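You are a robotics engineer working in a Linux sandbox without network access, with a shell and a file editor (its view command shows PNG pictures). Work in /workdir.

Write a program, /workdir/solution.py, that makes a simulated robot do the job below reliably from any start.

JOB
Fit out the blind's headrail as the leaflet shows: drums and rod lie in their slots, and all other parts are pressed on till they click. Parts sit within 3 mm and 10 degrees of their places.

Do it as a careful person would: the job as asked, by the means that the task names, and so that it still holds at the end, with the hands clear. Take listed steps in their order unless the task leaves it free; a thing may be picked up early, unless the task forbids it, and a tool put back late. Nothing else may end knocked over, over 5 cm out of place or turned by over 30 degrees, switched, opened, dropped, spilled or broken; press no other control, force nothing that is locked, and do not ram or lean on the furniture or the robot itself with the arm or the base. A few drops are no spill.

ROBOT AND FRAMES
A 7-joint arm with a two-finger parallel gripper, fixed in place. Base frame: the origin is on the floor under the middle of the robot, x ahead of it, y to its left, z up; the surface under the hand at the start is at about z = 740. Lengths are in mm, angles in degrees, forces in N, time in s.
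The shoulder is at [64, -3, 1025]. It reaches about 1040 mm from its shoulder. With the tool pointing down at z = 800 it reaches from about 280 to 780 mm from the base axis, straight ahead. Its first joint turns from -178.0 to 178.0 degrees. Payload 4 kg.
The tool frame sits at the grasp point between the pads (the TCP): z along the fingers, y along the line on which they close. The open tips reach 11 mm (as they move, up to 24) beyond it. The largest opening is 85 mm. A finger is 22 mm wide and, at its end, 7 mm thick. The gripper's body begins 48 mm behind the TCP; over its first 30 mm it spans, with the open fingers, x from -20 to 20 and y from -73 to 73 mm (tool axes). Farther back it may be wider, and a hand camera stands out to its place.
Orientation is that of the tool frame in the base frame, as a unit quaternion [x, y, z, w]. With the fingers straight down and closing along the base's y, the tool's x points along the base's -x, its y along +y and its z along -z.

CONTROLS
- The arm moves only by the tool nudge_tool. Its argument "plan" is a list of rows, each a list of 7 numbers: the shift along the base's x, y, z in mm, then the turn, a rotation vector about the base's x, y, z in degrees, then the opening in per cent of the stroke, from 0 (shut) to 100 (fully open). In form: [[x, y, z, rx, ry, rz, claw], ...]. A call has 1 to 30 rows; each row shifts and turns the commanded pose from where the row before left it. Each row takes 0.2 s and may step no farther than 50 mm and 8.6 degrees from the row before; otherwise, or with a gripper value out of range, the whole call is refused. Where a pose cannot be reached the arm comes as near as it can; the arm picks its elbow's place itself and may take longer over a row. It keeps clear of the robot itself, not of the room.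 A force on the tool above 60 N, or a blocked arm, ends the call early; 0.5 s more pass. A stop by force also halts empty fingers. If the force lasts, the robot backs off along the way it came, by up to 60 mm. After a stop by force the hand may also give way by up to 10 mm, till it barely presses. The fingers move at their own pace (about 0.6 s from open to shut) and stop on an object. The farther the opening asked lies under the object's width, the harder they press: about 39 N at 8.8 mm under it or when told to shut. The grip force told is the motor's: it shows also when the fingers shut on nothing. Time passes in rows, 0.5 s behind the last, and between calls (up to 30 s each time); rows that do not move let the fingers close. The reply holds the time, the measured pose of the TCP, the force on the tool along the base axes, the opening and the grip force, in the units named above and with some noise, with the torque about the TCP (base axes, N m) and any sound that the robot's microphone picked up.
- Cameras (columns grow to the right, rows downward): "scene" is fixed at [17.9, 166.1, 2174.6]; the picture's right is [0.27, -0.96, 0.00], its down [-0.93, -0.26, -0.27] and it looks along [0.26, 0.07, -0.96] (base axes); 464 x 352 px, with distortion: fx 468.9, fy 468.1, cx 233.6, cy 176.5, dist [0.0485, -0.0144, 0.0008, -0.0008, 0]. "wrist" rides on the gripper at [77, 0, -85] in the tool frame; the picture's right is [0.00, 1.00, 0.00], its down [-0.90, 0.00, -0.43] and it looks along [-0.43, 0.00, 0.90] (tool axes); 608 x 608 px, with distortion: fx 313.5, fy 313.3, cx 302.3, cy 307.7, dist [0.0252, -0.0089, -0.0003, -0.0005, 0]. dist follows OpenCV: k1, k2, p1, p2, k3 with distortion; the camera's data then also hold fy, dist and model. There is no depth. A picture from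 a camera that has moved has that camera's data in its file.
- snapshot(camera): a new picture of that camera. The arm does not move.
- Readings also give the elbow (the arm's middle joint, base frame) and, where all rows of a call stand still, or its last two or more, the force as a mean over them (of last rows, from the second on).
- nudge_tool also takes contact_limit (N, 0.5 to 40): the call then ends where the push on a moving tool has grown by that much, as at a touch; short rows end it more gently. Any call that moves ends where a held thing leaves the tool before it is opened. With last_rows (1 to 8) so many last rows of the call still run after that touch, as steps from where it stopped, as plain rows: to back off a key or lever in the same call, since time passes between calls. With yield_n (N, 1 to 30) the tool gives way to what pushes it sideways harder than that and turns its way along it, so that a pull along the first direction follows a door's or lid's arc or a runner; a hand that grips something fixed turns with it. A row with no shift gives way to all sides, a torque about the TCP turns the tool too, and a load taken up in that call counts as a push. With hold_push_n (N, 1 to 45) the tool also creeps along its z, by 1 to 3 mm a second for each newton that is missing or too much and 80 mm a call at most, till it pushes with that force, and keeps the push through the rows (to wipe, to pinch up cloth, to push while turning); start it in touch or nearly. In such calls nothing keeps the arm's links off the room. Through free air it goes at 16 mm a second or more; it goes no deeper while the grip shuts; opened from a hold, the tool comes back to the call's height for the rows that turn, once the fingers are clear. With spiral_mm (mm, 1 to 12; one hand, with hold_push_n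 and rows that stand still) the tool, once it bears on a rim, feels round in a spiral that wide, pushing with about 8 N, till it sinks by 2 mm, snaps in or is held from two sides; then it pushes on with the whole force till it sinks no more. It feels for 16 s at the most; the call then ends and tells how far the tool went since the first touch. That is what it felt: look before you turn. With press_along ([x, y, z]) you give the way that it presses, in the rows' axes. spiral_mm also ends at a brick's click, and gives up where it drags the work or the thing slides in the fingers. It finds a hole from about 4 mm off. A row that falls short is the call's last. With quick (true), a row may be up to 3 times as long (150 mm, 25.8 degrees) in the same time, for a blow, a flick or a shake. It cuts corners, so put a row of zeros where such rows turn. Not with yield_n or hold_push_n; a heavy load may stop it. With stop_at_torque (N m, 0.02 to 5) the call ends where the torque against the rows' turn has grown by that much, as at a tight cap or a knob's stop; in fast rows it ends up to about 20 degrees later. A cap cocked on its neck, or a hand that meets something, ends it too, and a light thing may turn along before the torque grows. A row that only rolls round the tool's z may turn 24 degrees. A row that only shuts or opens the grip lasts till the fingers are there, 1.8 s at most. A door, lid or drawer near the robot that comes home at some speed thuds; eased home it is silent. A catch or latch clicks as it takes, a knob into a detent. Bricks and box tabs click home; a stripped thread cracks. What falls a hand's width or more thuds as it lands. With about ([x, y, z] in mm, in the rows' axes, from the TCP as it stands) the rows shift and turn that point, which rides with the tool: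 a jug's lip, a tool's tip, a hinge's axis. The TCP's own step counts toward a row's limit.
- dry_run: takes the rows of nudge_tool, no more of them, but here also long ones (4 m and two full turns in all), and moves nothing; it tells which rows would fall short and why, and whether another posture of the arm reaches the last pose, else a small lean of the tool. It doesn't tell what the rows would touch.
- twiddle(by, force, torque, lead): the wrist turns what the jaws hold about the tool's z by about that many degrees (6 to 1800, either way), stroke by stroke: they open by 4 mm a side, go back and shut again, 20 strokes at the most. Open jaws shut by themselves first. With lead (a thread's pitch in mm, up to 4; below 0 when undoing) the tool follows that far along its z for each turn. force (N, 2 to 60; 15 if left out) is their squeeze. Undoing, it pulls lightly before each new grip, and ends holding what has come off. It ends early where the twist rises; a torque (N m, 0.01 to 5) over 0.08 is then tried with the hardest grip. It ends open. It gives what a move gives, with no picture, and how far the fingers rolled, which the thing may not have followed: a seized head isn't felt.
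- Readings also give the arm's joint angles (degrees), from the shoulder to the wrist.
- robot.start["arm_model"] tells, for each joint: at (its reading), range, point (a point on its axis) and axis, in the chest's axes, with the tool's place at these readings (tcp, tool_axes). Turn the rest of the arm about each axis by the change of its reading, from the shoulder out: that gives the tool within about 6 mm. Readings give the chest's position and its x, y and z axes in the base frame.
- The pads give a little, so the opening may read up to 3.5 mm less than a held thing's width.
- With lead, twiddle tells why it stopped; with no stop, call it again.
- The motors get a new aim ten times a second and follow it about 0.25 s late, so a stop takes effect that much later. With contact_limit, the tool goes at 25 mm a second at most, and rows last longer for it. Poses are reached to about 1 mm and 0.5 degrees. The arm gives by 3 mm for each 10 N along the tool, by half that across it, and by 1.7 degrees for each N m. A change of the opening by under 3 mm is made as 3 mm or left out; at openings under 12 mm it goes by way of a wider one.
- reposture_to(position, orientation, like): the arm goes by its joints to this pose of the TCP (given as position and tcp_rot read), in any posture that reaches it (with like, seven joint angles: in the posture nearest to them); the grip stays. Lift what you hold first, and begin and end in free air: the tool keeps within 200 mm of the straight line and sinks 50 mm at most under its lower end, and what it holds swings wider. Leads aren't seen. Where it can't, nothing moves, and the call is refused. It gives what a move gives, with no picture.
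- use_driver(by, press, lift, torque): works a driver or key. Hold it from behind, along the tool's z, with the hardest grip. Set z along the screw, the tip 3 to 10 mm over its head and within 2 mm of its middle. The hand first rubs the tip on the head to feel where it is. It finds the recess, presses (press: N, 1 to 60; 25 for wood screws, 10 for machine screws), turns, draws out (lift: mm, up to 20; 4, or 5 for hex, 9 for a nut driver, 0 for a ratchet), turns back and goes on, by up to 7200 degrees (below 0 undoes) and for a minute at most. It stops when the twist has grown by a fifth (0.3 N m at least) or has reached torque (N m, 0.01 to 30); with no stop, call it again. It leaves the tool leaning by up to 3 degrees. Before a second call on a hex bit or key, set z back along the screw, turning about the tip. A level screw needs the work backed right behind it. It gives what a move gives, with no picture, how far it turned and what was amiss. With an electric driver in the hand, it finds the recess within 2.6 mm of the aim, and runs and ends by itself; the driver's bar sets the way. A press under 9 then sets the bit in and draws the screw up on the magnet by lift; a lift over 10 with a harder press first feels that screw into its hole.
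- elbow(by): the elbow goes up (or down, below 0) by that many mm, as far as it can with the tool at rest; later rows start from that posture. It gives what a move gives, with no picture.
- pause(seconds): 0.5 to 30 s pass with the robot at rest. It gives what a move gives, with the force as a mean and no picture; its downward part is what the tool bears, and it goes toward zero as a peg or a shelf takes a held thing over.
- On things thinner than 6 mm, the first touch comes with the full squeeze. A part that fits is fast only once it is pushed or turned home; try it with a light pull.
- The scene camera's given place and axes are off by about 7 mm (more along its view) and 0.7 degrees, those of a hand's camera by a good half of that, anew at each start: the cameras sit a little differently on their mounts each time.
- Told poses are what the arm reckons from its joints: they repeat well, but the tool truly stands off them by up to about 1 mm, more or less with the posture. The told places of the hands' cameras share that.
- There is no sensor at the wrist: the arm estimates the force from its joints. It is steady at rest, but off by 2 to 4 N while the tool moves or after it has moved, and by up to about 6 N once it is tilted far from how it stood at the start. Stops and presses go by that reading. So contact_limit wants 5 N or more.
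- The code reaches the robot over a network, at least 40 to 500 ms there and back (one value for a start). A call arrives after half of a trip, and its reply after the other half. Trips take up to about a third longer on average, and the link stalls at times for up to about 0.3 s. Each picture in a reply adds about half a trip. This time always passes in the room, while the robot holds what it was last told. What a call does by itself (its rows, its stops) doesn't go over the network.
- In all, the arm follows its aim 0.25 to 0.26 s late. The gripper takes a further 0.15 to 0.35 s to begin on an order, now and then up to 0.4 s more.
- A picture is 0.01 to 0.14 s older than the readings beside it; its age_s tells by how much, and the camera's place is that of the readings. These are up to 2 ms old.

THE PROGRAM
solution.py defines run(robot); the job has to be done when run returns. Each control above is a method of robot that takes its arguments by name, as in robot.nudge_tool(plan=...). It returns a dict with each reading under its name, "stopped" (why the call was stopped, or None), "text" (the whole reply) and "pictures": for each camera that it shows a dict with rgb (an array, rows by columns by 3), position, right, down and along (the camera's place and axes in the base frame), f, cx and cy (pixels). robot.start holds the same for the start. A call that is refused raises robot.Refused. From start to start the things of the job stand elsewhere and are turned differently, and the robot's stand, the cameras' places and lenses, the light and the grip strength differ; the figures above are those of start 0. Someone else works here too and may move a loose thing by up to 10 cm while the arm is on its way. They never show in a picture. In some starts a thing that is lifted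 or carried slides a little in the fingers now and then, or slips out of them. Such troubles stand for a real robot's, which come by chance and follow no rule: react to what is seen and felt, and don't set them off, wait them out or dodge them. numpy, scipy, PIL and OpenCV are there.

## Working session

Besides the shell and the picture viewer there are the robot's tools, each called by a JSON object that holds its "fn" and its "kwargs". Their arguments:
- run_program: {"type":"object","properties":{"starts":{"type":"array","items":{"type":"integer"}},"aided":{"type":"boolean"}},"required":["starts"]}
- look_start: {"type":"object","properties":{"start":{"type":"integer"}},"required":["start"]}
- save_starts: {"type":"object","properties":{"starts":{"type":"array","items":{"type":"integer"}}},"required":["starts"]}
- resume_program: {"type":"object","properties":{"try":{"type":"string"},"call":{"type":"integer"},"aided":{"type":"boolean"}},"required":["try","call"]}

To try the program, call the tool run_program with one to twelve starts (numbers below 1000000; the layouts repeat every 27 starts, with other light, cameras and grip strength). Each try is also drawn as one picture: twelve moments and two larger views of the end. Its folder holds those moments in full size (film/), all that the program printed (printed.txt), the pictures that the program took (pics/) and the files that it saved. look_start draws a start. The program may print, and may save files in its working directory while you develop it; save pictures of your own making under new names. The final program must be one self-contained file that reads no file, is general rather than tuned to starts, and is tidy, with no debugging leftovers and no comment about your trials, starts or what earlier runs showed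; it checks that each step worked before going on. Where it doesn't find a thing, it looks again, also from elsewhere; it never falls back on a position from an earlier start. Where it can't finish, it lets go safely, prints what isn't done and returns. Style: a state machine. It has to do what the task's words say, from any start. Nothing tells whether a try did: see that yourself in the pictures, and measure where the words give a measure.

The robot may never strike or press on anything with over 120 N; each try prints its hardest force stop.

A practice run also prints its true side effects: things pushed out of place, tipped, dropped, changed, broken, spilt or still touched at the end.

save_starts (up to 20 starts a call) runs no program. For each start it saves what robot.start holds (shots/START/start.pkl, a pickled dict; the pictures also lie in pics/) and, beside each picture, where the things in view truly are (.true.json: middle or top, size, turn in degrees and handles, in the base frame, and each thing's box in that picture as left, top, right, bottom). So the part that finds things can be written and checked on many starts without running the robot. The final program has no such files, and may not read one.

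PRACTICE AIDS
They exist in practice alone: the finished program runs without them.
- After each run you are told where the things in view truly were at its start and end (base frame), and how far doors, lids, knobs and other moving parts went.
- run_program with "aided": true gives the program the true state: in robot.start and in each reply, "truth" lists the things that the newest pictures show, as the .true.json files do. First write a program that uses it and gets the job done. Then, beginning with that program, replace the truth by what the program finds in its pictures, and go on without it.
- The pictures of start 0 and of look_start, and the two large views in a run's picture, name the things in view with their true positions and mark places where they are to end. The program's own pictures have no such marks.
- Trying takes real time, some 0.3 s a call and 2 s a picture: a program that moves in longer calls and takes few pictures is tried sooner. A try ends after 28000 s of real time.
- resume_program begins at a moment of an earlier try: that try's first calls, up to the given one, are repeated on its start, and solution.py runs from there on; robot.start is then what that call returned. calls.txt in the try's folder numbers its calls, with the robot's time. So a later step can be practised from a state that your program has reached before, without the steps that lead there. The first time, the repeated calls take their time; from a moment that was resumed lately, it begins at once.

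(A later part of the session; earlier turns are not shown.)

```bash
cd /workdir; cat src/70_job.py
```

```text
# ------------------------------------------------------------------------------ state machine

class State(enum.Enum):
    """Each state is a method of Job, which returns the next state or raises Trouble."""
    FIND_RAIL = 'find_rail'
    SURVEY = 'survey'
    CHOOSE = 'choose'
    SEARCH = 'search'
    EXAMINE = 'examine'
    APPROACH = 'approach'
    GRASP = 'grasp'
    CARRY = 'carry'
    SET_DOWN = 'set_down'
    DRAG = 'drag'
    LINE_UP = 'line_up'
    INSERT = 'insert'
    VERIFY = 'verify'
    INSPECT = 'inspect'
    RECOVER = 'recover'
    GIVE_UP = 'give_up'
    PARK = 'park'
    DONE = 'done'


class Job:
    TROUBLES_PER_SEAT = 14
    DITHER = ((0, 0), (-0.8, 0), (0.8, 0), (-1.6, 0), (0, 1), (0, -1), (1.6, 0),
              (-0.9, 1), (-0.9, -1), (-2.4, 0))      # along the tool's x and y

    def __init__(self, robot):
        self.arm, self.world = Arm(robot), World()
        self.pilot, self.planner = Pilot(self.arm, self.world), Planner(self.world, self.arm.kinematics)
        pictures = robot.start['pictures']
        self.views = [View(pictures['scene']), View(pictures['wrist'], self.arm.mount, self.arm.opening)]
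        self.kind = self.seat = self.part = self.plan = self.goal = self.width = self.offsets = None
        self.lost_at = None         # where a part slipped out, or was not found by the fingers
        self.held = None            # the pose in the tool's frame of the part in the hand
        self.sure = True            # whether that pose can be trusted
        self.troubles = collections.Counter()       # for each seat
        self.handlings = collections.Counter()      # how often a part was set down, for each seat
        self.bad_spots = []         # where parts lay that gave trouble
        self.empty_spots = []       # where the part in question was looked for in vain
        self.clicks = 0             # the count of clicks at which pressing has worked
        self.disturbed = False      # whether a part was pulled out from among the fitted ones

    def run(self):
        state = State.FIND_RAIL
        while state is not State.DONE:
            try:
                state = getattr(self, state.value)()
            except (Trouble, self.arm.robot.Refused, ValueError) as trouble:
                print(f'{self.kind.name if self.kind else "start"}: {trouble}')
                state = self.after_trouble_in(state)

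    def after_trouble_in(self, state):
        self.troubles[self.seat] += 1
        self.bad_spots += [self.part.middle] if self.part else []
        if state in (State.GIVE_UP, State.PARK):
            return State.PARK if state is State.GIVE_UP else State.DONE
        return State.RECOVER if self.tries < self.TROUBLES_PER_SEAT else State.GIVE_UP

    @property
    def tries(self):
        return self.troubles[self.seat]

    def troubles_with(self, part):
        return sum(norm(part.middle - spot) < 20 for spot in self.bad_spots)

    @property
    def load(self):
        """Points on the part in the hand."""
        return apply(self.held, self.kind.shape.skin(6)) if self.held is not None else Pilot.NOTHING

    @property
    def swaying_load(self):
        return np.vstack([apply(turn(Y * tilt), self.load) for tilt in (-8, 8)])

    # ---- getting to know the table

    def find_rail(self):
        world, (scene, first) = self.world, self.views[:2]
        locate_pads([first])
        world.rail = search_rail(self.views)
        if world.rail is None:
            heading = turn(Z * (0, 45, -45, 90, -90)[self.tries % 5])
            self.views += filter(None, [self.pilot.look_at(apply(heading, [550, 0, TABLE]), 550)])
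            raise Trouble('the rail is not in sight')
        view = self.pilot.look_at(apply(world.rail, [0, 60, 0]), 500, leans=(15, 0, 30))
        if view is None:
            raise Trouble('there is no view of the rail')
        yaws = [world.rail @ turn(Z * yaw) for yaw in span(-2.4, 2.4, 0.4)]
        rail = seek([first, view], RAIL, yaws, grid(span(-40, 40, 2.5), span(-40, 40, 2.5), [0]))
        world.rail, support = calibrate([first, view], rail)
        if support.mean() < 0.4:
            self.views.append(view)
            raise Trouble('what was taken for the rail is something else')
        leaflet = search_leaflet([scene, first, view], world.rail @ shift(0, 285, 0), 450, 165, 45, 10)
        world.leaflet = search_leaflet([view], leaflet, 30, 30, 5, 2)
        self.views = [view, first]
        return State.SURVEY

    def survey(self):
        world, views = self.world, []
        for x, y, side in ((-420, -150, 0), (-140, -150, 90), (140, -150, -90), (420, -150, 0),
                           (420, 150, 0), (140, 110, 0), (-140, 110, 0), (-420, 150, 0)):
            turns = sorted((0, 40, -40, 90, -90), key=lambda yaw: abs(yaw - side))
            views += filter(None, [self.pilot.look_at(apply(world.rail, [x, y, 0]), 330, turns=turns)])
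        world.rail, _ = calibrate(self.views + views, world.rail)
        world.learn_wood(self.views + views)
        world.locate_rod(self.views[:1] + views)
        for view in views:
            world.observe(view)
        return State.CHOOSE

    def choose(self):
        if self.disturbed or self.arm.clicks < self.world.clicks_due:
            return State.INSPECT
        if not self.world.open_seats():
            return State.PARK
        (self.kind, self.seat), self.part = self.world.open_seats()[0], None
        parts = self.world.loose(self.kind)
        if not parts or self.world.missing(self.kind) and self.tries < 8:
            return State.SEARCH
        place = apply(self.world.rail, self.seat)
        self.part = min(parts, key=lambda part: (
            not self.world.on_rail(part.middle), self.troubles_with(part), part.match.edges < 0.55,
            part.kind.turns_left(part.up), norm(part.middle - place)))
        return State.APPROACH if self.part.examined else State.EXAMINE

    def search(self):
        """Look all over the table, and then into the rail, for missing parts of the kind that is next."""
        world, kind, side = self.world, self.kind, (0, 90, -90)[self.tries % 3]
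        spots, distance = grid(span(-540, 540, 220), span(-200, 340, 180), [0]), 300
        if kind is ROD:
            spots, distance = grid((0, -150, 150), (100, -100), [0]), 480
        spots = apply(world.rail, spots)
        while len(spots) and world.missing(kind):
            nearest = norm(spots - self.arm.pose[:3, 3], axis=1).argmin()
            turns = sorted((0, 40, -40, 90, -90), key=lambda yaw: abs(yaw - side))
            self.take_in(self.pilot.look_at(spots[nearest], distance, turns=turns))
            spots = np.delete(spots, nearest, axis=0)
        for x in (0,) if kind is ROD else (-200, 0, 200):
            if world.missing(kind):
                self.search_rail(apply(world.rail, [x, 0, 0]))
        if world.missing(kind):
            raise Trouble('one is not to be seen')
        return State.CHOOSE

    def take_in(self, view):
        if view and self.kind is ROD:
            self.world.locate_rod([view])
        elif view:
            self.world.observe(view)

    def search_rail(self, spot):
        if self.kind is ROD:
            self.world.locate_rod_in_rail(self.look_at_slots(), span(-20, 20, 4), 0.5 - 0.01 * self.tries)
        elif view := self.look_along_rail(np.r_[spot[:2], TABLE + RAIL_FLOOR], 240, (0, 15, -15)):
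            self.world.suspect(view, self.kind, spot, self.empty_spots)

    def look_at_slots(self):
        """Views of the places of the rod's ends, aslant across the rail so that its height shows."""
        ends = apply(self.world.rail @ shift(ROD.seats[0]), [-170 * X, 170 * X])
        views = [self.pilot.look_at(end, 200, leans=(40, 30, -25, 15), way=self.world.rail[:3, 1]) for end in ends]
        if None in views:
            raise Trouble('there is no view of its slots')
        return views

    def look_along_rail(self, target, distance, leans):
        """A view in which the rail's walls hide nothing between them, or None."""
        way = self.world.rail[:3, 0] * np.sign(self.world.rail[:3, 0] @ self.arm.pose[:3, 0])
        return self.pilot.look_at(target, distance, turns=(0, 180), leans=leans, way=way)

    def examine(self):
        """Take a close look at the chosen part from two sides, to tell how it lies."""
        world, part = self.world, self.part
        if part.kind is ROD:
            ends = apply(part.pose, [-190 * X, 190 * X])
            views = [self.pilot.look_at(part.middle, 420, leans=(35, 20)),
                     *(self.pilot.look_at(end, 210) for end in ends)]
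            part = world.locate_rod([view for view in views if view])
            if part is None or part.match.edges < 0.5:
                raise Trouble('it is not where it was seen')
            part.examined = True
            return State.CHOOSE
        turns, views = np.roll((0, 90, -90, 40, -40), -self.tries).tolist(), []
        for leans in ((-15, 0, -30, 15), (30, 45, 15, 0)):
            view = world.on_rail(part.middle) and self.look_along_rail(part.middle, 185, (leans[0] + 5 * (self.tries % 2),))
            views += filter(None, [view or self.pilot.look_at(part.middle, 185, turns=turns, leans=leans)])
        found = views and world.study(part, views)
        if not found:
            self.empty_spots.append(part.middle)
            for view in views:
                world.observe(view)
            raise Trouble('it does not lie where it was seen')
        if found.kind is BRACE:
            self.examine_chamfers(found, views)
        return State.CHOOSE

    def examine_chamfers(self, brace, views):
        face = brace.pose[:3, 0]
        views = [view for view in views if abs(unit(view.eye - brace.middle) @ face) > 0.55]
        if not views and abs(face[2]) < 0.9:
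            way = unit(face * [1, 1, 0]) * np.sign(face @ brace.middle)
            views += filter(None, [self.pilot.look_at(brace.middle, 185, turns=(0, 180), leans=(45, -45, -35), way=way)])
        if views:
            self.world.orient_brace(brace, views)

    # ---- taking a part

    def approach(self):
        """Choose a grip, go over the part, and see that it still lies as planned."""
        arm, world, part = self.arm, self.world, self.part
        failed = self.troubles_with(part) // 2
        for self.plan in itertools.islice(self.planner.plans(part, self.seat), failed, failed + 6):
            tool = part.pose @ self.plan.grip.tool
            arm.set_fingers(self.plan.grip.width + self.plan.room.slack)
            if self.pilot.travel(self.pilot.over(tool), self.plan.path):
                break
        else:
            return State.DRAG
        before = part.pose
        world.observe(arm.look())
        if part not in world.parts or norm(difference(before, part.pose) * [1, 1, 1, 0.5, 0.5, 0.5]) > 5:
            raise Trouble('it has moved')
        room = self.plan.room if self.plan.room is CRAMPED_ROOM else replace(LEAST_ROOM, slack=self.plan.room.slack)
        if not Site(world, part, part.pose).admits(self.plan.grip, room):
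            raise Trouble('something is in the way')
        return State.GRASP

    def grasp(self):
        arm, part, grip = self.arm, self.part, self.plan.grip
        tool = part.pose @ grip.tool
        arm.align(tool)
        arm.move(self.pilot.over(tool, clearance=6, floor=TABLE), pace=12)
        arm.move(tool, pace=4, contact_limit=10)
        if norm(difference(arm.pose, tool)[:3]) > 2:
            part.examined = False
            raise Trouble('the fingers met something on their way down')
        arm.set_fingers(0)
        if not -3 < arm.opening - grip.width < 3 if grip.flat else arm.opening < 4:
            arm.set_fingers(grip.width + self.plan.room.slack)
            self.world.parts.remove(part)
            self.lost_at = part.middle
            raise Trouble('the fingers did not shut on it as planned')
        error = difference(np.eye(4), inv(arm.pose) @ tool)
        self.width, self.held = arm.opening, twist(error * [1, 0, 1, 0, 1, 0]) @ inv(grip.tool)
        self.sure, self.offsets = not part.rough, itertools.cycle(self.DITHER)
        self.disturbed |= self.world.on_rail(part.middle)
        self.world.parts.remove(part)
        arm.step(3, pace=1.5)
        arm.move(shift(self.planner.sidestep(part), 3) @ arm.aim, pace=2)
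        self.pilot.rise(self.swaying_load)
        self.check_hold()
        return State.CARRY

    def check_hold(self):
        if self.arm.stopped:
            self.arm.run([np.zeros(6)] * 4)
        if self.arm.opening < min(0.5 * self.width, 3.5):
            self.lost_at, self.held = apply(self.arm.pose @ self.held, self.kind.shape.centre), None
            raise Trouble('it slipped out of the fingers')

    def track(self):
        """See whether the part has slid in the fingers. Returns the view. Small changes are left
        out, since the part showed better on the table than it does between the pads."""
        self.check_hold()
        view = self.arm.look()
        evidence = self.world.evidence(view)
        seen = evidence.held_part(Part(self.kind, view.tool @ self.held), self.world.near(view.eye))
        middle = self.held @ shift(self.kind.shape.centre)
        change = difference(np.eye(4), inv(view.tool @ middle) @ seen.pose @ shift(self.kind.shape.centre))
        if self.kind is ROD:        # its ends are out of sight
            change *= [0, 1, 1, 0, 0, 1]
        if seen.match.edges > 0.45 and (norm(change[:3]) > 1.7 or norm(change[3:]) > 4):
            self.held = middle @ twist(change) @ shift(-self.kind.shape.centre)
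        self.sure &= seen.match.edges > 0.45 - 0.03 * self.tries
        return view

    def grip_as_it_is(self):
        return Grip(inv(self.held), self.width, 0, self.plan.grip.flat)

    def plan_holds(self):
        return (self.sure or not self.plan.seat) and self.planner.still_suits(self.plan, self.grip_as_it_is())

    def carry(self):
        """Take the part over its target. If the grip no longer suits that, choose another."""
        for attempt in range(4):
            tool = self.plan.target @ inv(self.held)
            arrived = self.pilot.travel(self.pilot.over(tool, self.swaying_load), [tool], self.swaying_load)
            self.check_hold()
            if not arrived:
                raise Trouble('the hand cannot get to where it is to go')
            view = self.track()
            self.world.observe(view, [(self.kind.shape, view.tool @ self.held)])
            if not self.plan_holds() and (self.plan.seat or attempt < 2):
                self.troubles[self.seat] += bool(self.plan.seat)
                self.plan_set_down()
            elif norm(difference(tool, self.plan.target @ inv(self.held))[3:]) < 15:
                return State.LINE_UP if self.plan.seat else State.SET_DOWN
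        raise Trouble('it keeps moving in the fingers')

    def plan_set_down(self):
        self.plan = self.planner.set_down(Part(self.kind, self.arm.pose @ self.held), self.grip_as_it_is())

    def let_go(self, slack):
        """Open the fingers and go up. The part stays where it is."""
        self.check_hold()
        self.part = Part(self.kind, self.arm.pose @ self.held, self.part.match)
        self.world.parts.append(self.part)
        self.held = None
        self.arm.set_fingers(self.width + slack)
        self.arm.step(10, pace=4)
        self.pilot.rise()

    def set_down(self):
        arm, target = self.arm, self.plan.target
        tool = target @ inv(self.held)
        arm.align(tool)
        if arm.move(raised(tool, 6), pace=5, contact_limit=9):
            arm.move(raised(tool, -1.5), pace=1.5, contact_limit=6)
        self.check_hold()
        if arm.pose[2, 3] - tool[2, 3] > (15 if self.sure else 45):
            raise Trouble('it touched down too early')
        self.let_go(ROOMS[0].slack)
        place = shift(self.part.middle - apply(target, self.kind.shape.centre)) @ target
        self.part.pose = target if self.kind is ROD else self.kind.grounded(place)
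        self.world.observe(arm.look())
        self.handlings[self.seat] += 1
        if self.handlings[self.seat] > 5:
            raise Trouble('it has been set down again and again')
        return State.CHOOSE

    def drag(self):
        """Draw a part that the fingers cannot get round into the open, with their tips on its top."""
        arm, part = self.arm, self.part
        arm.set_fingers(0)
        for tool, way in itertools.islice(self.planner.drags(part), 4):
            if self.pilot.travel(self.pilot.over(tool), [tool, shift(way) @ tool]):
                if arm.move(raised(tool, 8), pace=8, contact_limit=9):
                    arm.move(raised(tool, -4), pace=1.5, contact_limit=6)
                    arm.step(-1.5)
                    arm.move(shift(way) @ arm.aim, pace=4, contact_limit=20)
                    part.pose = shift(way) @ part.pose
                break
        part.examined = False
        raise Trouble('the hand cannot get round it')

    # ---- fitting it

    def rail_as_seen(self, view, held=()):
        """The rail's pose, fitted to its nearest edges, which makes up for the arm's small errors."""
        others = [*self.world.bodies()[3:], *held]
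        return fit([view], RAIL, self.world.rail, (1, 1, 0.5, 0.05, 0.05, 0.1), self.world.rail, others,
                   (4, 3, 2, 1.5), 260)[0]

    def line_up(self):
        """Bring the part just over its seat, by sight."""
        arm, world = self.arm, self.world
        seat = inv(world.rail) @ self.plan.target
        self.goal = self.plan.target @ inv(self.held)
        for _ in range(3):
            arm.align(self.goal)
            arm.move(self.pilot.over(self.goal, self.load, 7, TABLE), pace=5, rest=1, contact_limit=10)
            view = self.track()
            if not self.plan_holds():
                raise Trouble('it has moved in the fingers')
            self.goal = self.rail_as_seen(view, [(self.kind.shape, view.tool @ self.held)]) @ seat @ inv(self.held)
            if norm(difference(arm.pose, self.goal)[[0, 1, 3, 4, 5]]) < 1.5:
                break
        return State.INSERT

    def insert(self):
        """Lower the part into its seat. Where it catches, try a little aside."""
        arm, axes = self.arm, frame(np.zeros(3), Z, self.goal[:3, 0])[:3, :2]
        self.clicks, idle, held = max(arm.clicks, self.world.clicks_due) + 1, arm.force[2], self.held
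        for offset in itertools.islice(self.offsets, len(self.DITHER)):
            goal = shift(axes @ offset) @ self.goal
            arm.align(goal)
            height = self.lower(goal)
            self.check_hold()
            if height < (4.5 if self.kind.pressed else 3.5):
                if self.kind.pressed and not self.press(idle):
                    self.try_by_pulling()
                self.let_go(RAIL_ROOMS[0].slack)
                return State.VERIFY
            arm.step(5, pace=2.5)
            self.track()
            if self.held is not held:
                raise Trouble('it has moved in the fingers')
        self.sure &= self.kind is not ROD       # it may have slid along itself
        raise Trouble('it does not go in')

    def lower(self, goal):
        """Go down until something is touched. Returns the height that is left."""
        arm = self.arm
        if arm.aim[2, 3] < goal[2, 3] + 16 or arm.move(raised(goal, 14), pace=3, contact_limit=8):
            arm.move(raised(goal, -1), pace=1.5, contact_limit=7)
        return arm.pose[2, 3] - goal[2, 3]

    def press(self, idle):
        """Press down bit by bit until it clicks, then ease off. Tells whether it clicked."""
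        arm, top, pushed = self.arm, self.arm.pose[2, 3], 0
        while arm.clicks < self.clicks and arm.force[2] - idle < 30 and pushed < 20 and not (pushed and arm.stopped):
            arm.run([[0, 0, -1, 0, 0, 0]] * 2 + [np.zeros(6)] * 2)
            pushed += 2
        clicked = arm.clicks >= self.clicks
        if pushed:
            arm.run([[0, 0, (pushed - top + arm.pose[2, 3]) / 2, 0, 0, 0]] * 2 + [np.zeros(6)] * 2)
        return clicked

    def try_by_pulling(self):
        bottom = self.arm.pose[2, 3]
        if self.arm.step(8, pace=1.5, contact_limit=8) or self.arm.pose[2, 3] > bottom + 1.5:
            self.sure = False
            raise Trouble('it does not click')

    def verify(self):
        """See that the part lies in its seat. A click vouches for one that is hard to see."""
        part, target = self.part, self.plan.target
        if part.kind is ROD:
            self.world.locate_rod_in_rail(self.look_at_slots())
        elif self.lies_at(part, target, self.arm.look()) or self.arm.clicks >= self.clicks:
            part.pose, part.seat, self.empty_spots = target, self.seat, []
        if (self.kind, self.seat) in self.world.open_seats():
            raise Trouble('it does not lie in its seat')
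        return State.CHOOSE

    def lies_at(self, part, target, view):
        shape, world = part.kind.shape, self.world
        expected = self.rail_as_seen(view) @ inv(world.rail) @ target
        seen, support = fit([view], shape, expected, (1.5, 1.5, 1.5, 3, 3, 3), target, world.near(part.middle, part), (4, 3, 2, 1.5))
        off = norm(apply(seen, shape.corners) - apply(expected, shape.corners), axis=1).max()
        return off < 4.5 and support.sum() > 0.45 * len(support) + 5

    # ---- when something has gone wrong, and at the end

    def inspect(self):
        """After a pop or a disturbance: press home what has come unclicked, and take what is out
        of its seat for loose."""
        arm, world, self.disturbed = self.arm, self.world, False
        for part in sorted(world.topmost(), key=lambda part: norm(part.middle - arm.pose[:3, 3])):
            if arm.clicks < world.clicks_due or not part.kind.pressed:
                view = self.look_along_rail(part.middle, 185, (0, 15, -15))
                if view and not self.lies_at(part, part.pose, view):
                    part.seat, part.examined, part.rough = None, False, True
                elif arm.clicks < world.clicks_due:
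                    self.press_again(part)
        if not world.open_seats([ROD]) and len(world.open_seats([CLIP])) == len(CLIP.seats):
            world.locate_rod_in_rail(self.look_at_slots(), span(-20, 20, 4))
        if arm.clicks < world.clicks_due:
            arm.clicks = world.clicks_due
            print('Not sure: one of the fitted parts may not be clicked home')
        return State.CHOOSE

    def press_again(self, part):
        arm, self.clicks = self.arm, self.world.clicks_due
        arm.set_fingers(0)
        for tool in self.planner.touches(part):
            if self.pilot.travel(self.pilot.over(tool), [tool]):
                idle = arm.force[2]
                arm.align(tool)
                if self.lower(raised(tool, -2)) < 8:
                    self.press(idle)
                self.pilot.rise()
                return

    def recover(self):
        if self.world.leaflet is None:
            return State.FIND_RAIL
        if self.held is not None:
            self.check_hold()
        self.pilot.rise(self.swaying_load)
        if self.held is not None:
            self.track()
            if self.tries % 3 == 0 or not self.plan.seat or not self.sure:
                self.plan_set_down()
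            return State.CARRY
        if self.lost_at is not None:
            spot, self.lost_at, known = self.lost_at, None, self.world.loose(self.kind)
            self.take_in(self.pilot.look_at(np.r_[spot[:2], TABLE], 480 if self.kind is ROD else 280))
            if self.world.on_rail(spot) and set(self.world.loose(self.kind)) <= set(known):
                self.search_rail(spot)
        return State.CHOOSE

    def give_up(self):
        """Leave what the hand holds on the table, or else on whatever is under it."""
        print('Not done:', ', '.join(kind.name for kind, _ in self.world.open_seats()))
        if self.held is not None:
            try:
                self.pilot.rise(self.swaying_load)
                self.plan_set_down()
                self.carry()
                self.set_down()
            except Trouble:
                if self.held is not None:
                    self.arm.step(TABLE - apply(self.arm.aim, self.load)[:, 2].min(), pace=5, contact_limit=8)
                    self.arm.set_fingers(self.width + RAIL_ROOMS[0].slack)
        return State.PARK

    def park(self):
        self.pilot.rise()
        self.arm.step(60)
        return State.DONE


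def run(robot):
    Job(robot).run()
```

```bash
cd /workdir; sed -n 1,85p src/60_planner.py; cat src/40_parts.py
```

```text
# ------------------------------------------------------------------------------------ planning

@dataclass(eq=False)
class Grip:
    tool: np.ndarray            # the tool's pose in the part's frame
    width: float
    cost: float
    flat: bool                  # the pads lie on flat faces; in a mere pinch the part may turn


@dataclass(frozen=True)
class Room:
    """How much room a grip is to have, and what it costs to make do with that."""
    slack: float                # how much wider than the part the fingers open
    margin: float               # from the fingers' sides to other things
    under: float                # from their tips down to other things
    cost: float = 0.0


ROOMS = Room(16, 4, 2.5), Room(9, 2, 2, 2.0), Room(6, 1, 1.5, 6.0)
RAIL_ROOMS = Room(6, 2.5, 3.2), Room(6, 1, 3.2, 2.0)
LEAST_ROOM = Room(5, 0.5, 1.2)
CRAMPED_ROOM = Room(3, 0, 0.5)      # a last resort for a part that has fallen into the rail


@dataclass(eq=False)
class Plan:
    """How to take a part, and the pose to bring it to: its seat, or a place on the table."""
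    part: Part
    grip: Grip
    room: Room
    target: np.ndarray
    seat: tuple = None
    path: list = ()             # of the tool from the grip to the target, if it can go straight
    cost: float = 0.0


def section(shape, axes):
    """Lines through a shape along the y of some axes, a mm apart: their x and z, and the y at
    which they enter and leave."""
    corners = apply(inv(axes), shape.corners)
    low, high = corners.min(0) + 0.4, corners.max(0) - 0.4
    lines = grid(span(low[0], high[0], 1), [0], span(low[2], high[2], 1))
    first, last = np.full(len(lines), np.inf), np.full(len(lines), -np.inf)
    for planes in shape.planes:
        planes = planes @ axes
        rate = np.where(abs(planes[:, 1]) < 1e-9, 1e-9, planes[:, 1])
        reach = -(lines @ planes[:, :3].T + planes[:, 3]) / rate
        enter, leave = reach[:, rate < 0].max(1), reach[:, rate > 0].min(1)
        hit = enter < leave
        first[hit], last[hit] = np.minimum(first, enter)[hit], np.maximum(last, leave)[hit]
    return lines[first < last][:, ::2], first[first < last], last[first < last]


def find_grips(kind, axes, flat):
    """The sound grips on a part with the tool's axes given in its frame, and their mirror images."""
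    lines, first, last = section(kind.shape, axes)
    weight = apply(inv(axes), kind.weight_centre)[::2]
    top, bottom, found = lines[:, 1].min(), lines[:, 1].max(), []
    for x, tip in itertools.product(weight[0] + np.arange(-60, 61, 2),
                                    np.arange(top + 4, min(top + 36, bottom + 5), 1.5)):
        aside, behind = abs(lines[:, 0] - x), tip - lines[:, 1]
        swept, pad = (aside < 12.5) & (behind > -1.5), (aside < 10.5) & (behind > 0.5)
        if pad.sum() < 25:
            continue
        low, high = first[swept].min(), last[swept].max()
        if flat:
            touch = lines[pad & (first < low + 0.2) & (last > high - 0.2)]
            if len(touch) < 25 or norm(touch.std(0)) < 3:
                continue
            cost = max(14 - np.sqrt(len(touch)), 0) / 2 + max(8 - norm(touch.std(0)), 0)
        else:
            sides = lines[pad & (first < low + 0.7)], lines[pad & (last > high - 0.7)]
            if min(map(len, sides)) < 5:
                continue
            touch = np.array([side.mean(0) for side in sides])
            slant = norm(touch[0] - touch[1]) / (high - low)
            if slant > 0.45 or abs(touch[:, 0] - x).max() > 9 or high - low > 68:
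                continue
            cost = 10 * slant + 30 / np.sqrt(pad.sum())
        cost += 0.25 * abs(touch[:, 0].mean() - x) + 0.1 * norm(touch.mean(0) - weight)
        found.append(Grip(axes @ shift(x, (low + high) / 2, tip - tip_depth(high - low)), high - low, cost, flat))
    return found, [Grip(grip.tool @ turn(Z * 180), grip.width, grip.cost, flat) for grip in found]

# --------------------------------------------------------------------------- finding the parts

@dataclass(eq=False)
class Kind:
    """A kind of part."""
    name: str
    shape: Shape
    colour: tuple               # some tints, see likeness()
    seats: list                 # where its origin belongs, in the rail's frame
    reversible: bool = True     # it may be turned by half a turn about its z
    pressed: bool = True        # it clicks home
    plain: bool = True          # it has one colour all over
    leeway: float = 96          # a greater turn in the fingers could not be told by sight

    @property
    def symmetries(self):
        return [np.eye(4), turn(Z * 180)][:1 + self.reversible]

    def weight_centre(self):
        volumes = [ConvexHull(piece.reshape(-1, 3)).volume for piece in self.shape.pieces]
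        return np.average([piece.mean((0, 1)) for piece in self.shape.pieces], 0, volumes)

    def ups(self):
        """Its own axes that point up when it rests on a level top."""
        hull, ups = ConvexHull(self.shape.corners), []
        for plane in hull.equations:
            if all(angle_between(-plane[:3], up) > 2 for up in ups):
                foot = hull.points[hull.points @ plane[:3] + plane[3] > -0.01]
                flat = self.resting(-plane[:3])
                outline = cv2.convexHull(apply(flat, foot)[:, :2].astype(np.float32))
                if cv2.pointPolygonTest(outline, apply(flat, self.weight_centre)[:2], True) > 1.2:
                    ups.append(-plane[:3])
        return np.array(ups)

    def distinct_ups(self):
        return [up for k, up in enumerate(self.ups) if not self.reversible
                or all(angle_between(up * [-1, -1, 1], other) > 2 for other in self.ups[:k])]

    def turn_counts(self):
        """For each way to rest: by how many turns about its own axes it can be stood upright."""
        ups = self.ups
        neighbours = (ups @ ups.T > -0.1) & ((abs(ups) + abs(ups[:, None])).min(2) < 0.05)
        counts = np.where(ups[:, 2] > 0.99, 0, 9)
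        for _ in range(3):
            counts = np.minimum(counts, np.where(neighbours, counts + 1, 9).min(1))
        return counts

    def turns_left(self, up):
        return self.turn_counts[np.argmax(self.ups @ up)]

    def grounded(self, pose):
        """A pose shifted up or down until the part touches the table."""
        return raised(pose, TABLE - apply(pose, self.shape.corners)[:, 2].min())

    def settled(self, pose):
        """The pose at rest on the table if another is nearly that, else None."""
        up = pose[:3, :3] @ self.ups[np.argmax(self.ups @ pose[2, :3])]
        rest = self.grounded(turned(pose, np.degrees(np.cross(up, Z)), apply(pose, self.shape.centre)))
        return rest if angle_between(up, Z) < 4 and abs(rest[2, 3] - pose[2, 3]) < 5 else None

    def resting(self, up):
        """Its pose at the table's height with this axis up and its middle over the origin."""
        return self.grounded(inv(frame(self.shape.centre, up, X if abs(up[0]) < 0.9 else Z)))


GREY = ((-.33, -.25, .28, .34, -.023, .045, .033, -.038, .029),
        (-.55, -.23, .26, .34, -.038, .046, .043, -.036, .030))
RED = ((-.30, .60, .10, .34, -.090, .111, .103, .038, .080),)
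YELLOW = ((.07, -.12, -.11, .35, -.030, .029, .058, -.026, .048),)
BLUE = ((-.46, -.52, .67, .46, -.026, .109, -.009, -.065, .046),)
GREEN = ((-.10, -.63, -.10, .35, .015, .080, .080, .034, .040),)
ORANGE = ((-.32, .21, -.68, .47, -.094, .037, .228, -.102, .153),)
WOOD = ((-.47, .00, .01, .31, -.026, .034, .064, -.042, .040),
        (-.02, -.02, .04, .16, -.031, .032, .042, -.039, .033))
FIXTURES = ((.28, -.21, .20, .27, -.018, .033, .040, -.031, .032),
            (.00, -.05, -.06, .34, -.035, .035, .042, -.046, .052))
COLOURS = [RED, BLUE, GREEN, ORANGE, YELLOW, GREY]

CRADLE = Kind('drum cradle', cradle_shape(), GREY, [(x, 0, RAIL_FLOOR) for x in DRUM_SEATS])
GEAR = Kind('tilt gear', gear_shape(), GREY, [(GEAR_SEAT, 0, RAIL_FLOOR)], reversible=False, plain=False)
LOCK = Kind('cord lock', lock_shape(), RED, [(LOCK_SEAT, 0, RAIL_FLOOR)], plain=False)
DRUM = Kind('ladder drum', drum_shape(), YELLOW, [(x, 0, RAIL_FLOOR + 8.2) for x in DRUM_SEATS],
            pressed=False, leeway=20)
ROD = Kind('tilt rod', Shape([box(-217, 217, -2.95, 2.95, 0, 5.9)], 3), GREY, [(-12.5, 0, RAIL_FLOOR + 18.5)],
           pressed=False, leeway=0)
CLIP = Kind('drum clip', clip_shape(), BLUE, [(x, 0, RAIL_FLOOR + 17.3) for x in DRUM_SEATS])
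BRACE = Kind('end brace', brace_shape(), GREEN, [(x, 0, RAIL_FLOOR) for x in BRACE_SEATS])
HOOK = Kind('valance hook', hook_shape(), ORANGE, [(x, -26.8, RAIL_TOP - 18) for x in HOOK_SEATS],
            reversible=False)
ORDER = [CRADLE, GEAR, LOCK, DRUM, ROD, CLIP, BRACE, HOOK]
SMALL = [kind for kind in ORDER if kind is not ROD]

ON_TABLE = (5, 5, 0.05, 0.01, 0.01, 15)     # how freely a part may be shifted and turned in a fit
AS_SEEN = (1, 1, 1, 1, 1, 1)
ANYHOW = (5, 5, 5, 10, 10, 10)
AS_GRIPPED = (1, 0.3, 0.4, 0.3, 0.4, 0.3)


@dataclass
class Match:
    """How well a picture bears out a part: a merit to compare, and two shares of at most 1."""
    merit: float
    edges: float
    colour: float
    shading: float = 0.0

    @property
    def good(self):
        """Clear edges make up for a colour that light from the table has tinged."""
        return self.edges > 0.45 and self.colour > 0.15 - 1.5 * max(self.edges - 0.5, 0)


@dataclass(eq=False)
class Part:
    kind: Kind
    pose: np.ndarray
    match: Match = None
    clarity: float = 0.0        # 1 if it was seen in full from 200 mm
    examined: bool = False      # all ways that it could lie were compared from near by
    rough: bool = False         # its pose is good enough to take it, but not to fit it
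    seat: tuple = None          # the seat that it was put in

    @property
    def body(self):
        return self.kind.shape, self.pose

    @property
    def middle(self):
        return apply(self.pose, self.kind.shape.centre)

    @property
    def up(self):
        return self.pose[2, :3]


def distinct(parts, tolerance=4):
    """The parts without those that lie nearly like an earlier one."""
    kept = []
    for part in parts:
        if all(norm(difference(part.pose @ symmetry, other.pose) * [1, 1, 1, 0.5, 0.5, 0.5]) > tolerance
               for other in kept if other.kind is part.kind for symmetry in part.kind.symmetries):
            kept.append(part)
    return kept


def likeness(image, tints):
    """The log likelihood of each pixel under the best of some tints. A pixel holds log brightness,
    red over green and blue over green, relative to the table; a tint is the mean of these and the
    lower triangle of their spread."""
    values = []
    for tint in tints:
        spread = np.zeros((3, 3))
        spread[np.tril_indices(3)] = tint[3:]
        whiten = np.c_[inv(spread), -inv(spread) @ tint[:3]]
        distance = cv2.transform(cv2.transform(image, whiten) ** 2, np.ones((1, 3)))
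        values.append(-4.5 * np.log1p(distance / 6) - np.float32(np.log(spread.diagonal()).sum()))
    return np.max(values, axis=0)


def disc(size):
    return cv2.getStructuringElement(cv2.MORPH_ELLIPSE, (2 * int(size / 2) + 1,) * 2)


class Window:
    """A piece of a view round a point, over which the image of a shape is slid."""

    def __init__(self, evidence, shape, spot, odds):
        self.view, self.shape, self.scale = evidence.view, shape, evidence.scale(spot)
        self.pixel, self.zoom = self.view.project(spot), min(1.0, 0.7 / self.scale)
        self.half = int(1.4 * shape.radius * self.scale * self.zoom) + 2
        warp = np.c_[np.eye(2), (2 * self.half + 0.5) / self.zoom - self.pixel - 0.5]
        size = (int(round((4 * self.half + 1) / self.zoom)),) * 2
        image = np.dstack([cv2.warpAffine(image, warp, size) for image in (odds, evidence.grain)])
        image = cv2.resize(image, (4 * self.half + 1,) * 2, interpolation=cv2.INTER_AREA)
        self.image = cv2.GaussianBlur(image, (0, 0), 0.7)

    def cells(self, pixels):
        return (pixels - self.pixel) * self.zoom + self.half

    def scores(self, pose):
        """For each cell that the shape's middle is slid to: how well its outline fits the colours,
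        and its edges those of the picture."""
        view, shape = self.view, self.shape
        outline = np.zeros((2 * self.half + 1,) * 2, np.float32)
        for piece in shape.pieces:
            corners = self.cells(view.project(apply(pose, piece.reshape(-1, 3))))
            cv2.fillConvexPoly(outline, cv2.convexHull((corners * 8).round().astype(np.int32)), 1, shift=3)
        stencil = outline[..., None] * np.float32([0.25 / (self.scale * self.zoom) ** 2, 0, 0, 0])
        _, pixels, normals, length = Edges(view, shape, pose, behind_hand=False).place(pose)
        column, row = np.clip(self.cells(pixels).round().astype(int), 0, 2 * self.half).T
        across = np.c_[np.zeros(len(row)), np.ones(len(row)), normals ** 2 @ [1, -1], 2 * normals.prod(1)]
        np.add.at(stencil, (row, column), across * (length * shape.step / self.scale)[:, None])
        return cv2.matchTemplate(self.image, stencil, cv2.TM_CCORR)

    def slide(self, pose):
        """The best score of a pose when it is slid about at its height, and the pose there."""
        middle = apply(pose, self.shape.centre)
        _, score, _, cell = cv2.minMaxLoc(self.scores(shift(self.view.at_height(self.pixel, middle[2]) - middle) @ pose))
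        place = self.view.at_height(self.pixel + np.subtract(cell, self.half) / self.zoom, middle[2])
        return score, shift(place - middle) @ pose


def tumbled(kind, sights, spot, rail):
    """The likeliest poses of a part near a spot that lies anyhow, on the table or in the rail. The
    sights are pairs of evidence from different sides and its odds for the part's colour."""
    def search(turns, spot, reach, step):
        windows = [Window(evidence, kind.shape, spot, 0.5 * odds) for evidence, odds in sights]
        places = spot + grid(*[span(-reach, reach, step)] * 2, span(-reach, reach, 1.5 * step))
        inside = (abs(apply(inv(rail), places)[:, :2]) < (RAIL_END, RAIL_INSIDE)).all(1)
        heights = places[:, 2] - TABLE - RAIL_FLOOR * inside
        cells, found = [window.cells(window.view.project(places))[None] for window in windows], []
        for pose in turns:
            pose = shift(spot - apply(pose, kind.shape.centre)) @ pose
            scores = sum(read(window.scores(pose), at)[0] for window, at in zip(windows, cells))
            scores[heights < spot[2] - apply(pose, kind.shape.corners)[:, 2].min() - 4] = -np.inf
            found.append((scores.max(), Part(kind, shift(places[scores.argmax()] - spot) @ pose)))
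        return [part for _, part in sorted(found, key=lambda guess: -guess[0])]

    ups = [turn(Z * 137.5 * k) @ turn(Y * np.degrees(np.arccos(z))) for k, z in enumerate(span(-1, 1, 0.016))]
    turns = [rail @ turn(Z * yaw) @ up.T for up in ups for yaw in range(0, 360, 18)
             if up[0, 2] > -0.1 or not kind.reversible]
    nudges = [turn(vector) for vector in grid(*[(-6, 0, 6)] * 3)]
    return [search([nudge @ part.pose for nudge in nudges], part.middle, 4, 1)[0]
            for part in distinct(search(turns, np.r_[spot[:2], TABLE + 46], 34, 2)[:150], 7)[:24]]


def chamfers(view, brace, others):
    """By how much each corner of a brace's face is cut off in a view, from 0.6 (sharp) to 2 mm."""
    middle = brace.pose @ shift(BRACE.shape.centre)
    face = 6.9 * np.sign(apply(inv(middle), view.eye)[0])
    a, b = np.meshgrid(*[span(-7, 3, 0.2)] * 2)
    cuts = []
    for y, z in ((-1, -1), (1, -1), (1, 1), (-1, 1)):
        points = apply(middle, np.dstack([np.full_like(a, face), y * (24.3 + a), z * (24.3 + b)]))
        tone = read(view.tone, view.project(points), cv2.INTER_CUBIC)
        step = norm(tone - tone[(a < -3) & (b < -3)].mean(0), axis=2)
        contrast = min(step[(a > 2) & (b < -3)].mean(), step[(b > 2) & (a < -3)].mean())
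        patches = cv2.connectedComponents((step < contrast / 2).astype(np.uint8))[1]
        plate = patches == patches[10, 10]
        clear = contrast > 0.06 and view.shows(points[35, 35:36], [*others, *view.hand]).all()
        cuts.append(a[plate].max() + b[plate].max() - (a + b)[plate].max() if clear else 1.3)
    return np.clip(cuts, 0.6, 2)


class Evidence:
    """What a view tells of parts. Its odds run from -1 to 1 for each colour and pixel."""

    def __init__(self, view, wood, hidden, fixtures):
        self.view, self.hidden = view, hidden
        mix = np.array([[1 / 3] * 3, [1, -1, 0], [0, -1, 1]])
        image = cv2.transform(view.logarithm, np.c_[mix, -mix @ wood])
        ground = likeness(image, WOOD) + 1
        ground = np.where(fixtures, np.maximum(ground, likeness(image, FIXTURES)), ground)
        odds = [likeness(image, colour) - ground for colour in COLOURS]
        rival = np.maximum(np.max(odds, axis=0) - 2, 0)
        self.odds = {colour: np.clip((own - rival) / 2, -1, 1) * ~hidden for colour, own in zip(COLOURS, odds)}

    def scale(self, point):
        """Pixels per mm at a point."""
        return self.view.focal[0] / max(self.view.local(point)[2], 20)

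    def clarity(self, part):
        """How near and how fully the view would show a part: 1 for all of it from 200 mm."""
        view = self.view
        points = apply(part.pose, part.kind.shape.surface[0][::20])
        column, row = view.project(points[view.frames(points)]).round().astype(int).T
        share = (~self.hidden[row, column]).sum() / len(points)
        return share ** 2 * 200 / norm(part.middle - view.eye)

    def blobs(self, colour, explained):
        """The middles of the patches in a colour that nothing explains and that could be parts."""
        mask = ((self.odds[colour] > 0.2) & ~explained).astype(np.uint8)
        mask = cv2.morphologyEx(cv2.morphologyEx(mask, cv2.MORPH_OPEN, np.ones((2, 2))), cv2.MORPH_CLOSE, disc(5))
        widest = 70 * self.view.focal[0] / max(self.view.eye[2] - TABLE - 30, 100)
        vast = cv2.boxFilter(mask.astype(np.float32), -1, (int(widest),) * 2) > 0.9
        mask[cv2.dilate(vast.astype(np.uint8), np.ones((int(1.15 * widest),) * 2)) > 0] = 0
        _, _, stats, middles = cv2.connectedComponentsWithStats(mask)
        areas = [area / self.scale(self.view.at_height(middle, TABLE + 15)) ** 2
                 for area, middle in zip(stats[1:, cv2.CC_STAT_AREA], middles[1:])]
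        return [middles[k + 1] for k in np.argsort(areas)[::-1] if areas[k] > 130]

    def odds_left(self, colour, explained):
        return np.where(explained, np.minimum(self.odds[colour], 0), self.odds[colour])

    def stands_out(self, part, explained):
        """Whether a part's colour ends at its outline."""
        around = self.view.cover([part.body], 9) & ~self.view.cover([part.body], 4) & ~explained
        return (self.odds[part.kind.colour][around] > 0.2).sum() < 0.3 * around.sum()

    def grain(self):
        """How much the picture speaks for an edge, and for its direction at the doubled angle."""
        dx, dy = (cv2.Sobel(self.view.tone, cv2.CV_32F, *order, scale=1 / 8) for order in ((1, 0), (0, 1)))
        energy = (dx * dx + dy * dy).sum(2) + 0.02 ** 2
        return np.dstack([0.4 * (1 - 0.02 ** 2 / energy) - 0.2, (dx * dx - dy * dy).sum(2) / energy,
                          2 * (dx * dy).sum(2) / energy]).astype(np.float32)

    def judge(self, part, odds, others):
        """How well a part's edges, colour and shading match the picture."""
        view, (shape, pose) = self.view, part.body
        edges = Edges(view, shape, pose, others)
        points, normals = apply(pose, shape.surface[0]), shape.surface[1] @ pose[:3, :3].T
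        facing = (unit(view.eye - points) * normals).sum(1)
        seen = facing > 0.05
        seen[seen] = view.shows(points[seen], [part.body, *others, *view.hand])
        if seen.sum() < 20 or not len(edges):
            return Match(0, 0, 0)
        pixels = view.project(points[seen])[None]
        area = facing[seen] * shape.step ** 2
        colour = read(odds, pixels)[0] @ area
        length = edges.place(pose)[3] * shape.step / self.scale(part.middle)
        support = edges.support(pose)
        ways, light = shape.daylight
        sky = np.maximum(ways @ pose[2, :3], 0) @ light[:, seen]
        tone, weight = read(view.tone, pixels)[0].mean(1), np.sqrt(area)
        model = np.c_[np.ones(len(sky)), sky / 10, normals[seen, :2]] * weight[:, None]
        gains = np.linalg.solve(model.T @ model + np.diag([0, 1e-3, 0.05, 0.05]) * area.sum(),
                                model.T @ (tone * weight))
        unexplained = ((tone * weight - model @ gains) ** 2).sum() / area.sum()
        shading = np.sign(gains[1]) * np.log((np.cov(tone, aweights=area, bias=True) + 1e-4) / (unexplained + 1e-4))
        merit = (support - 0.35) @ length + 0.25 * colour + 0.2 * area.sum() * shading
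        return Match(merit, support @ length / length.sum(), colour / area.sum(), shading)

    def refine(self, part, others, spread=ON_TABLE, axes=None, odds=None):
        """The part fitted to the edges near where it is thought to be."""
        reaches = np.maximum(np.array([3, 2, 1, 0]) * min(self.scale(part.middle), 2.5), 1.5)
        part = Part(part.kind, fit([self.view], *part.body, spread, axes, others, reaches)[0])
        part.match = self.judge(part, self.odds[part.kind.colour] if odds is None else odds, others)
        return part

    def fitness(self, part, slides):
        """For each of many shifts of a part: how well its edges and its colour fit the picture."""
        view, (shape, pose) = self.view, part.body
        edges = Edges(view, shape, pose)
        points, normals = apply(pose, shape.surface[0][::6]), shape.surface[1][::6] @ pose[:3, :3].T
        facing = (unit(view.eye - points) * normals).sum(1)
        seen = facing > 0.1
        seen[seen] = view.shows(points[seen], [part.body])
        if not len(edges) or not seen.any():
            return np.full(len(slides), -np.inf)
        world, _, across, length = edges.place(pose)
        weights = np.c_[np.ones(len(world)), across ** 2 @ [1, -1], 2 * across.prod(1)] * length[:, None]
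        grain = (read(self.grain, view.project(world + slides[:, None])) * weights).sum((1, 2))
        colour = read(self.odds[part.kind.colour], view.project(points[seen] + slides[:, None])) @ facing[seen]
        return grain / self.scale(part.middle) + 0.6 * shape.step * colour

    def held_part(self, part, others):
        """A part in the fingers, searched for how it may have slid and turned between the pads."""
        view, tool = self.view, self.view.tool
        slides = apply(turn(Y * -32), grid(span(-14, 14, 0.6), [0], span(-12, 20, 2.7))) @ tool[:3, :3].T
        pivot, guesses = tool @ shift(0, 0, tip_depth(view.opening) - 10), []
        angles = np.r_[-96:-24:6, -24:25:4, 30:97:6]
        for angle in angles[abs(angles) <= part.kind.leeway]:
            pose = pivot @ turn(Y * angle) @ inv(pivot) @ part.pose
            score = self.fitness(Part(part.kind, pose), slides)
            guesses += [(score[k] - 0.2 * abs(angle), shift(slides[k]) @ pose) for k in np.argsort(score)[-4:]]
        unmoved = self.refine(part, others, AS_GRIPPED, tool)
        poses = [unmoved.pose]
        for _, pose in sorted(guesses, key=lambda guess: -guess[0]):
            if len(poses) < 14 and all(norm(difference(pose, other)) > 4.5 for other in poses):
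                poses.append(pose)
        size = (view.cover([unmoved.body]) & ~self.hidden).sum() + 1

        def score(seen):
            colour = self.odds[part.kind.colour][view.cover([seen.body])].sum() / size
            change = difference(part.pose, seen.pose)
            surprise = 0 if seen is unmoved else 0.04 + 0.001 * norm(change[3:])
            return seen.match.edges + 0.6 * colour - surprise - 0.004 * norm(seen.middle - part.middle)

        slid = (3, 0.3, 3, 0.3, min(6, part.kind.leeway + 0.1), 0.3)
        return max([unmoved] + [self.refine(Part(part.kind, pose), others, slid, tool) for pose in poses], key=score)

    def identify(self, kinds, pixel, others, explained):
        """Of some kinds of one colour, the parts at rest on the table that explain a blob, best first."""
        odds, guesses = self.odds_left(kinds[0].colour, explained), []
        for kind in kinds:
            window = Window(self, kind.shape, self.view.at_height(pixel, TABLE + 12), odds)
            for up in kind.distinct_ups:
                circle, kept = 180 if kind.reversible and abs(up[2]) > 0.99 else 360, []
                slid = [window.slide(turn(Z * yaw) @ kind.resting(up)) for yaw in range(0, circle, 10)]
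                for score, pose in sorted(slid, key=lambda guess: -guess[0]):
                    if len(kept) < circle / 90 and all(norm(difference(pose, k)[3:]) > 25 for k in kept):
                        kept.append(pose)
                        guesses.append((score, len(kept) == 1, Part(kind, pose)))
        guesses.sort(key=lambda guess: -guess[0])
        parts = sorted((self.refine(part, others, odds=odds) for rank, (_, first, part) in enumerate(guesses)
                        if rank < 8 or first and rank < 24), key=lambda part: -part.match.merit)
        parts += [self.refine(Part(part.kind, turned(part.pose, Z * yaw, part.middle)), others, odds=odds)
                  for part in parts[:3] for yaw in (-5, 5)]
        return distinct(sorted(parts, key=lambda part: -part.match.merit))
```

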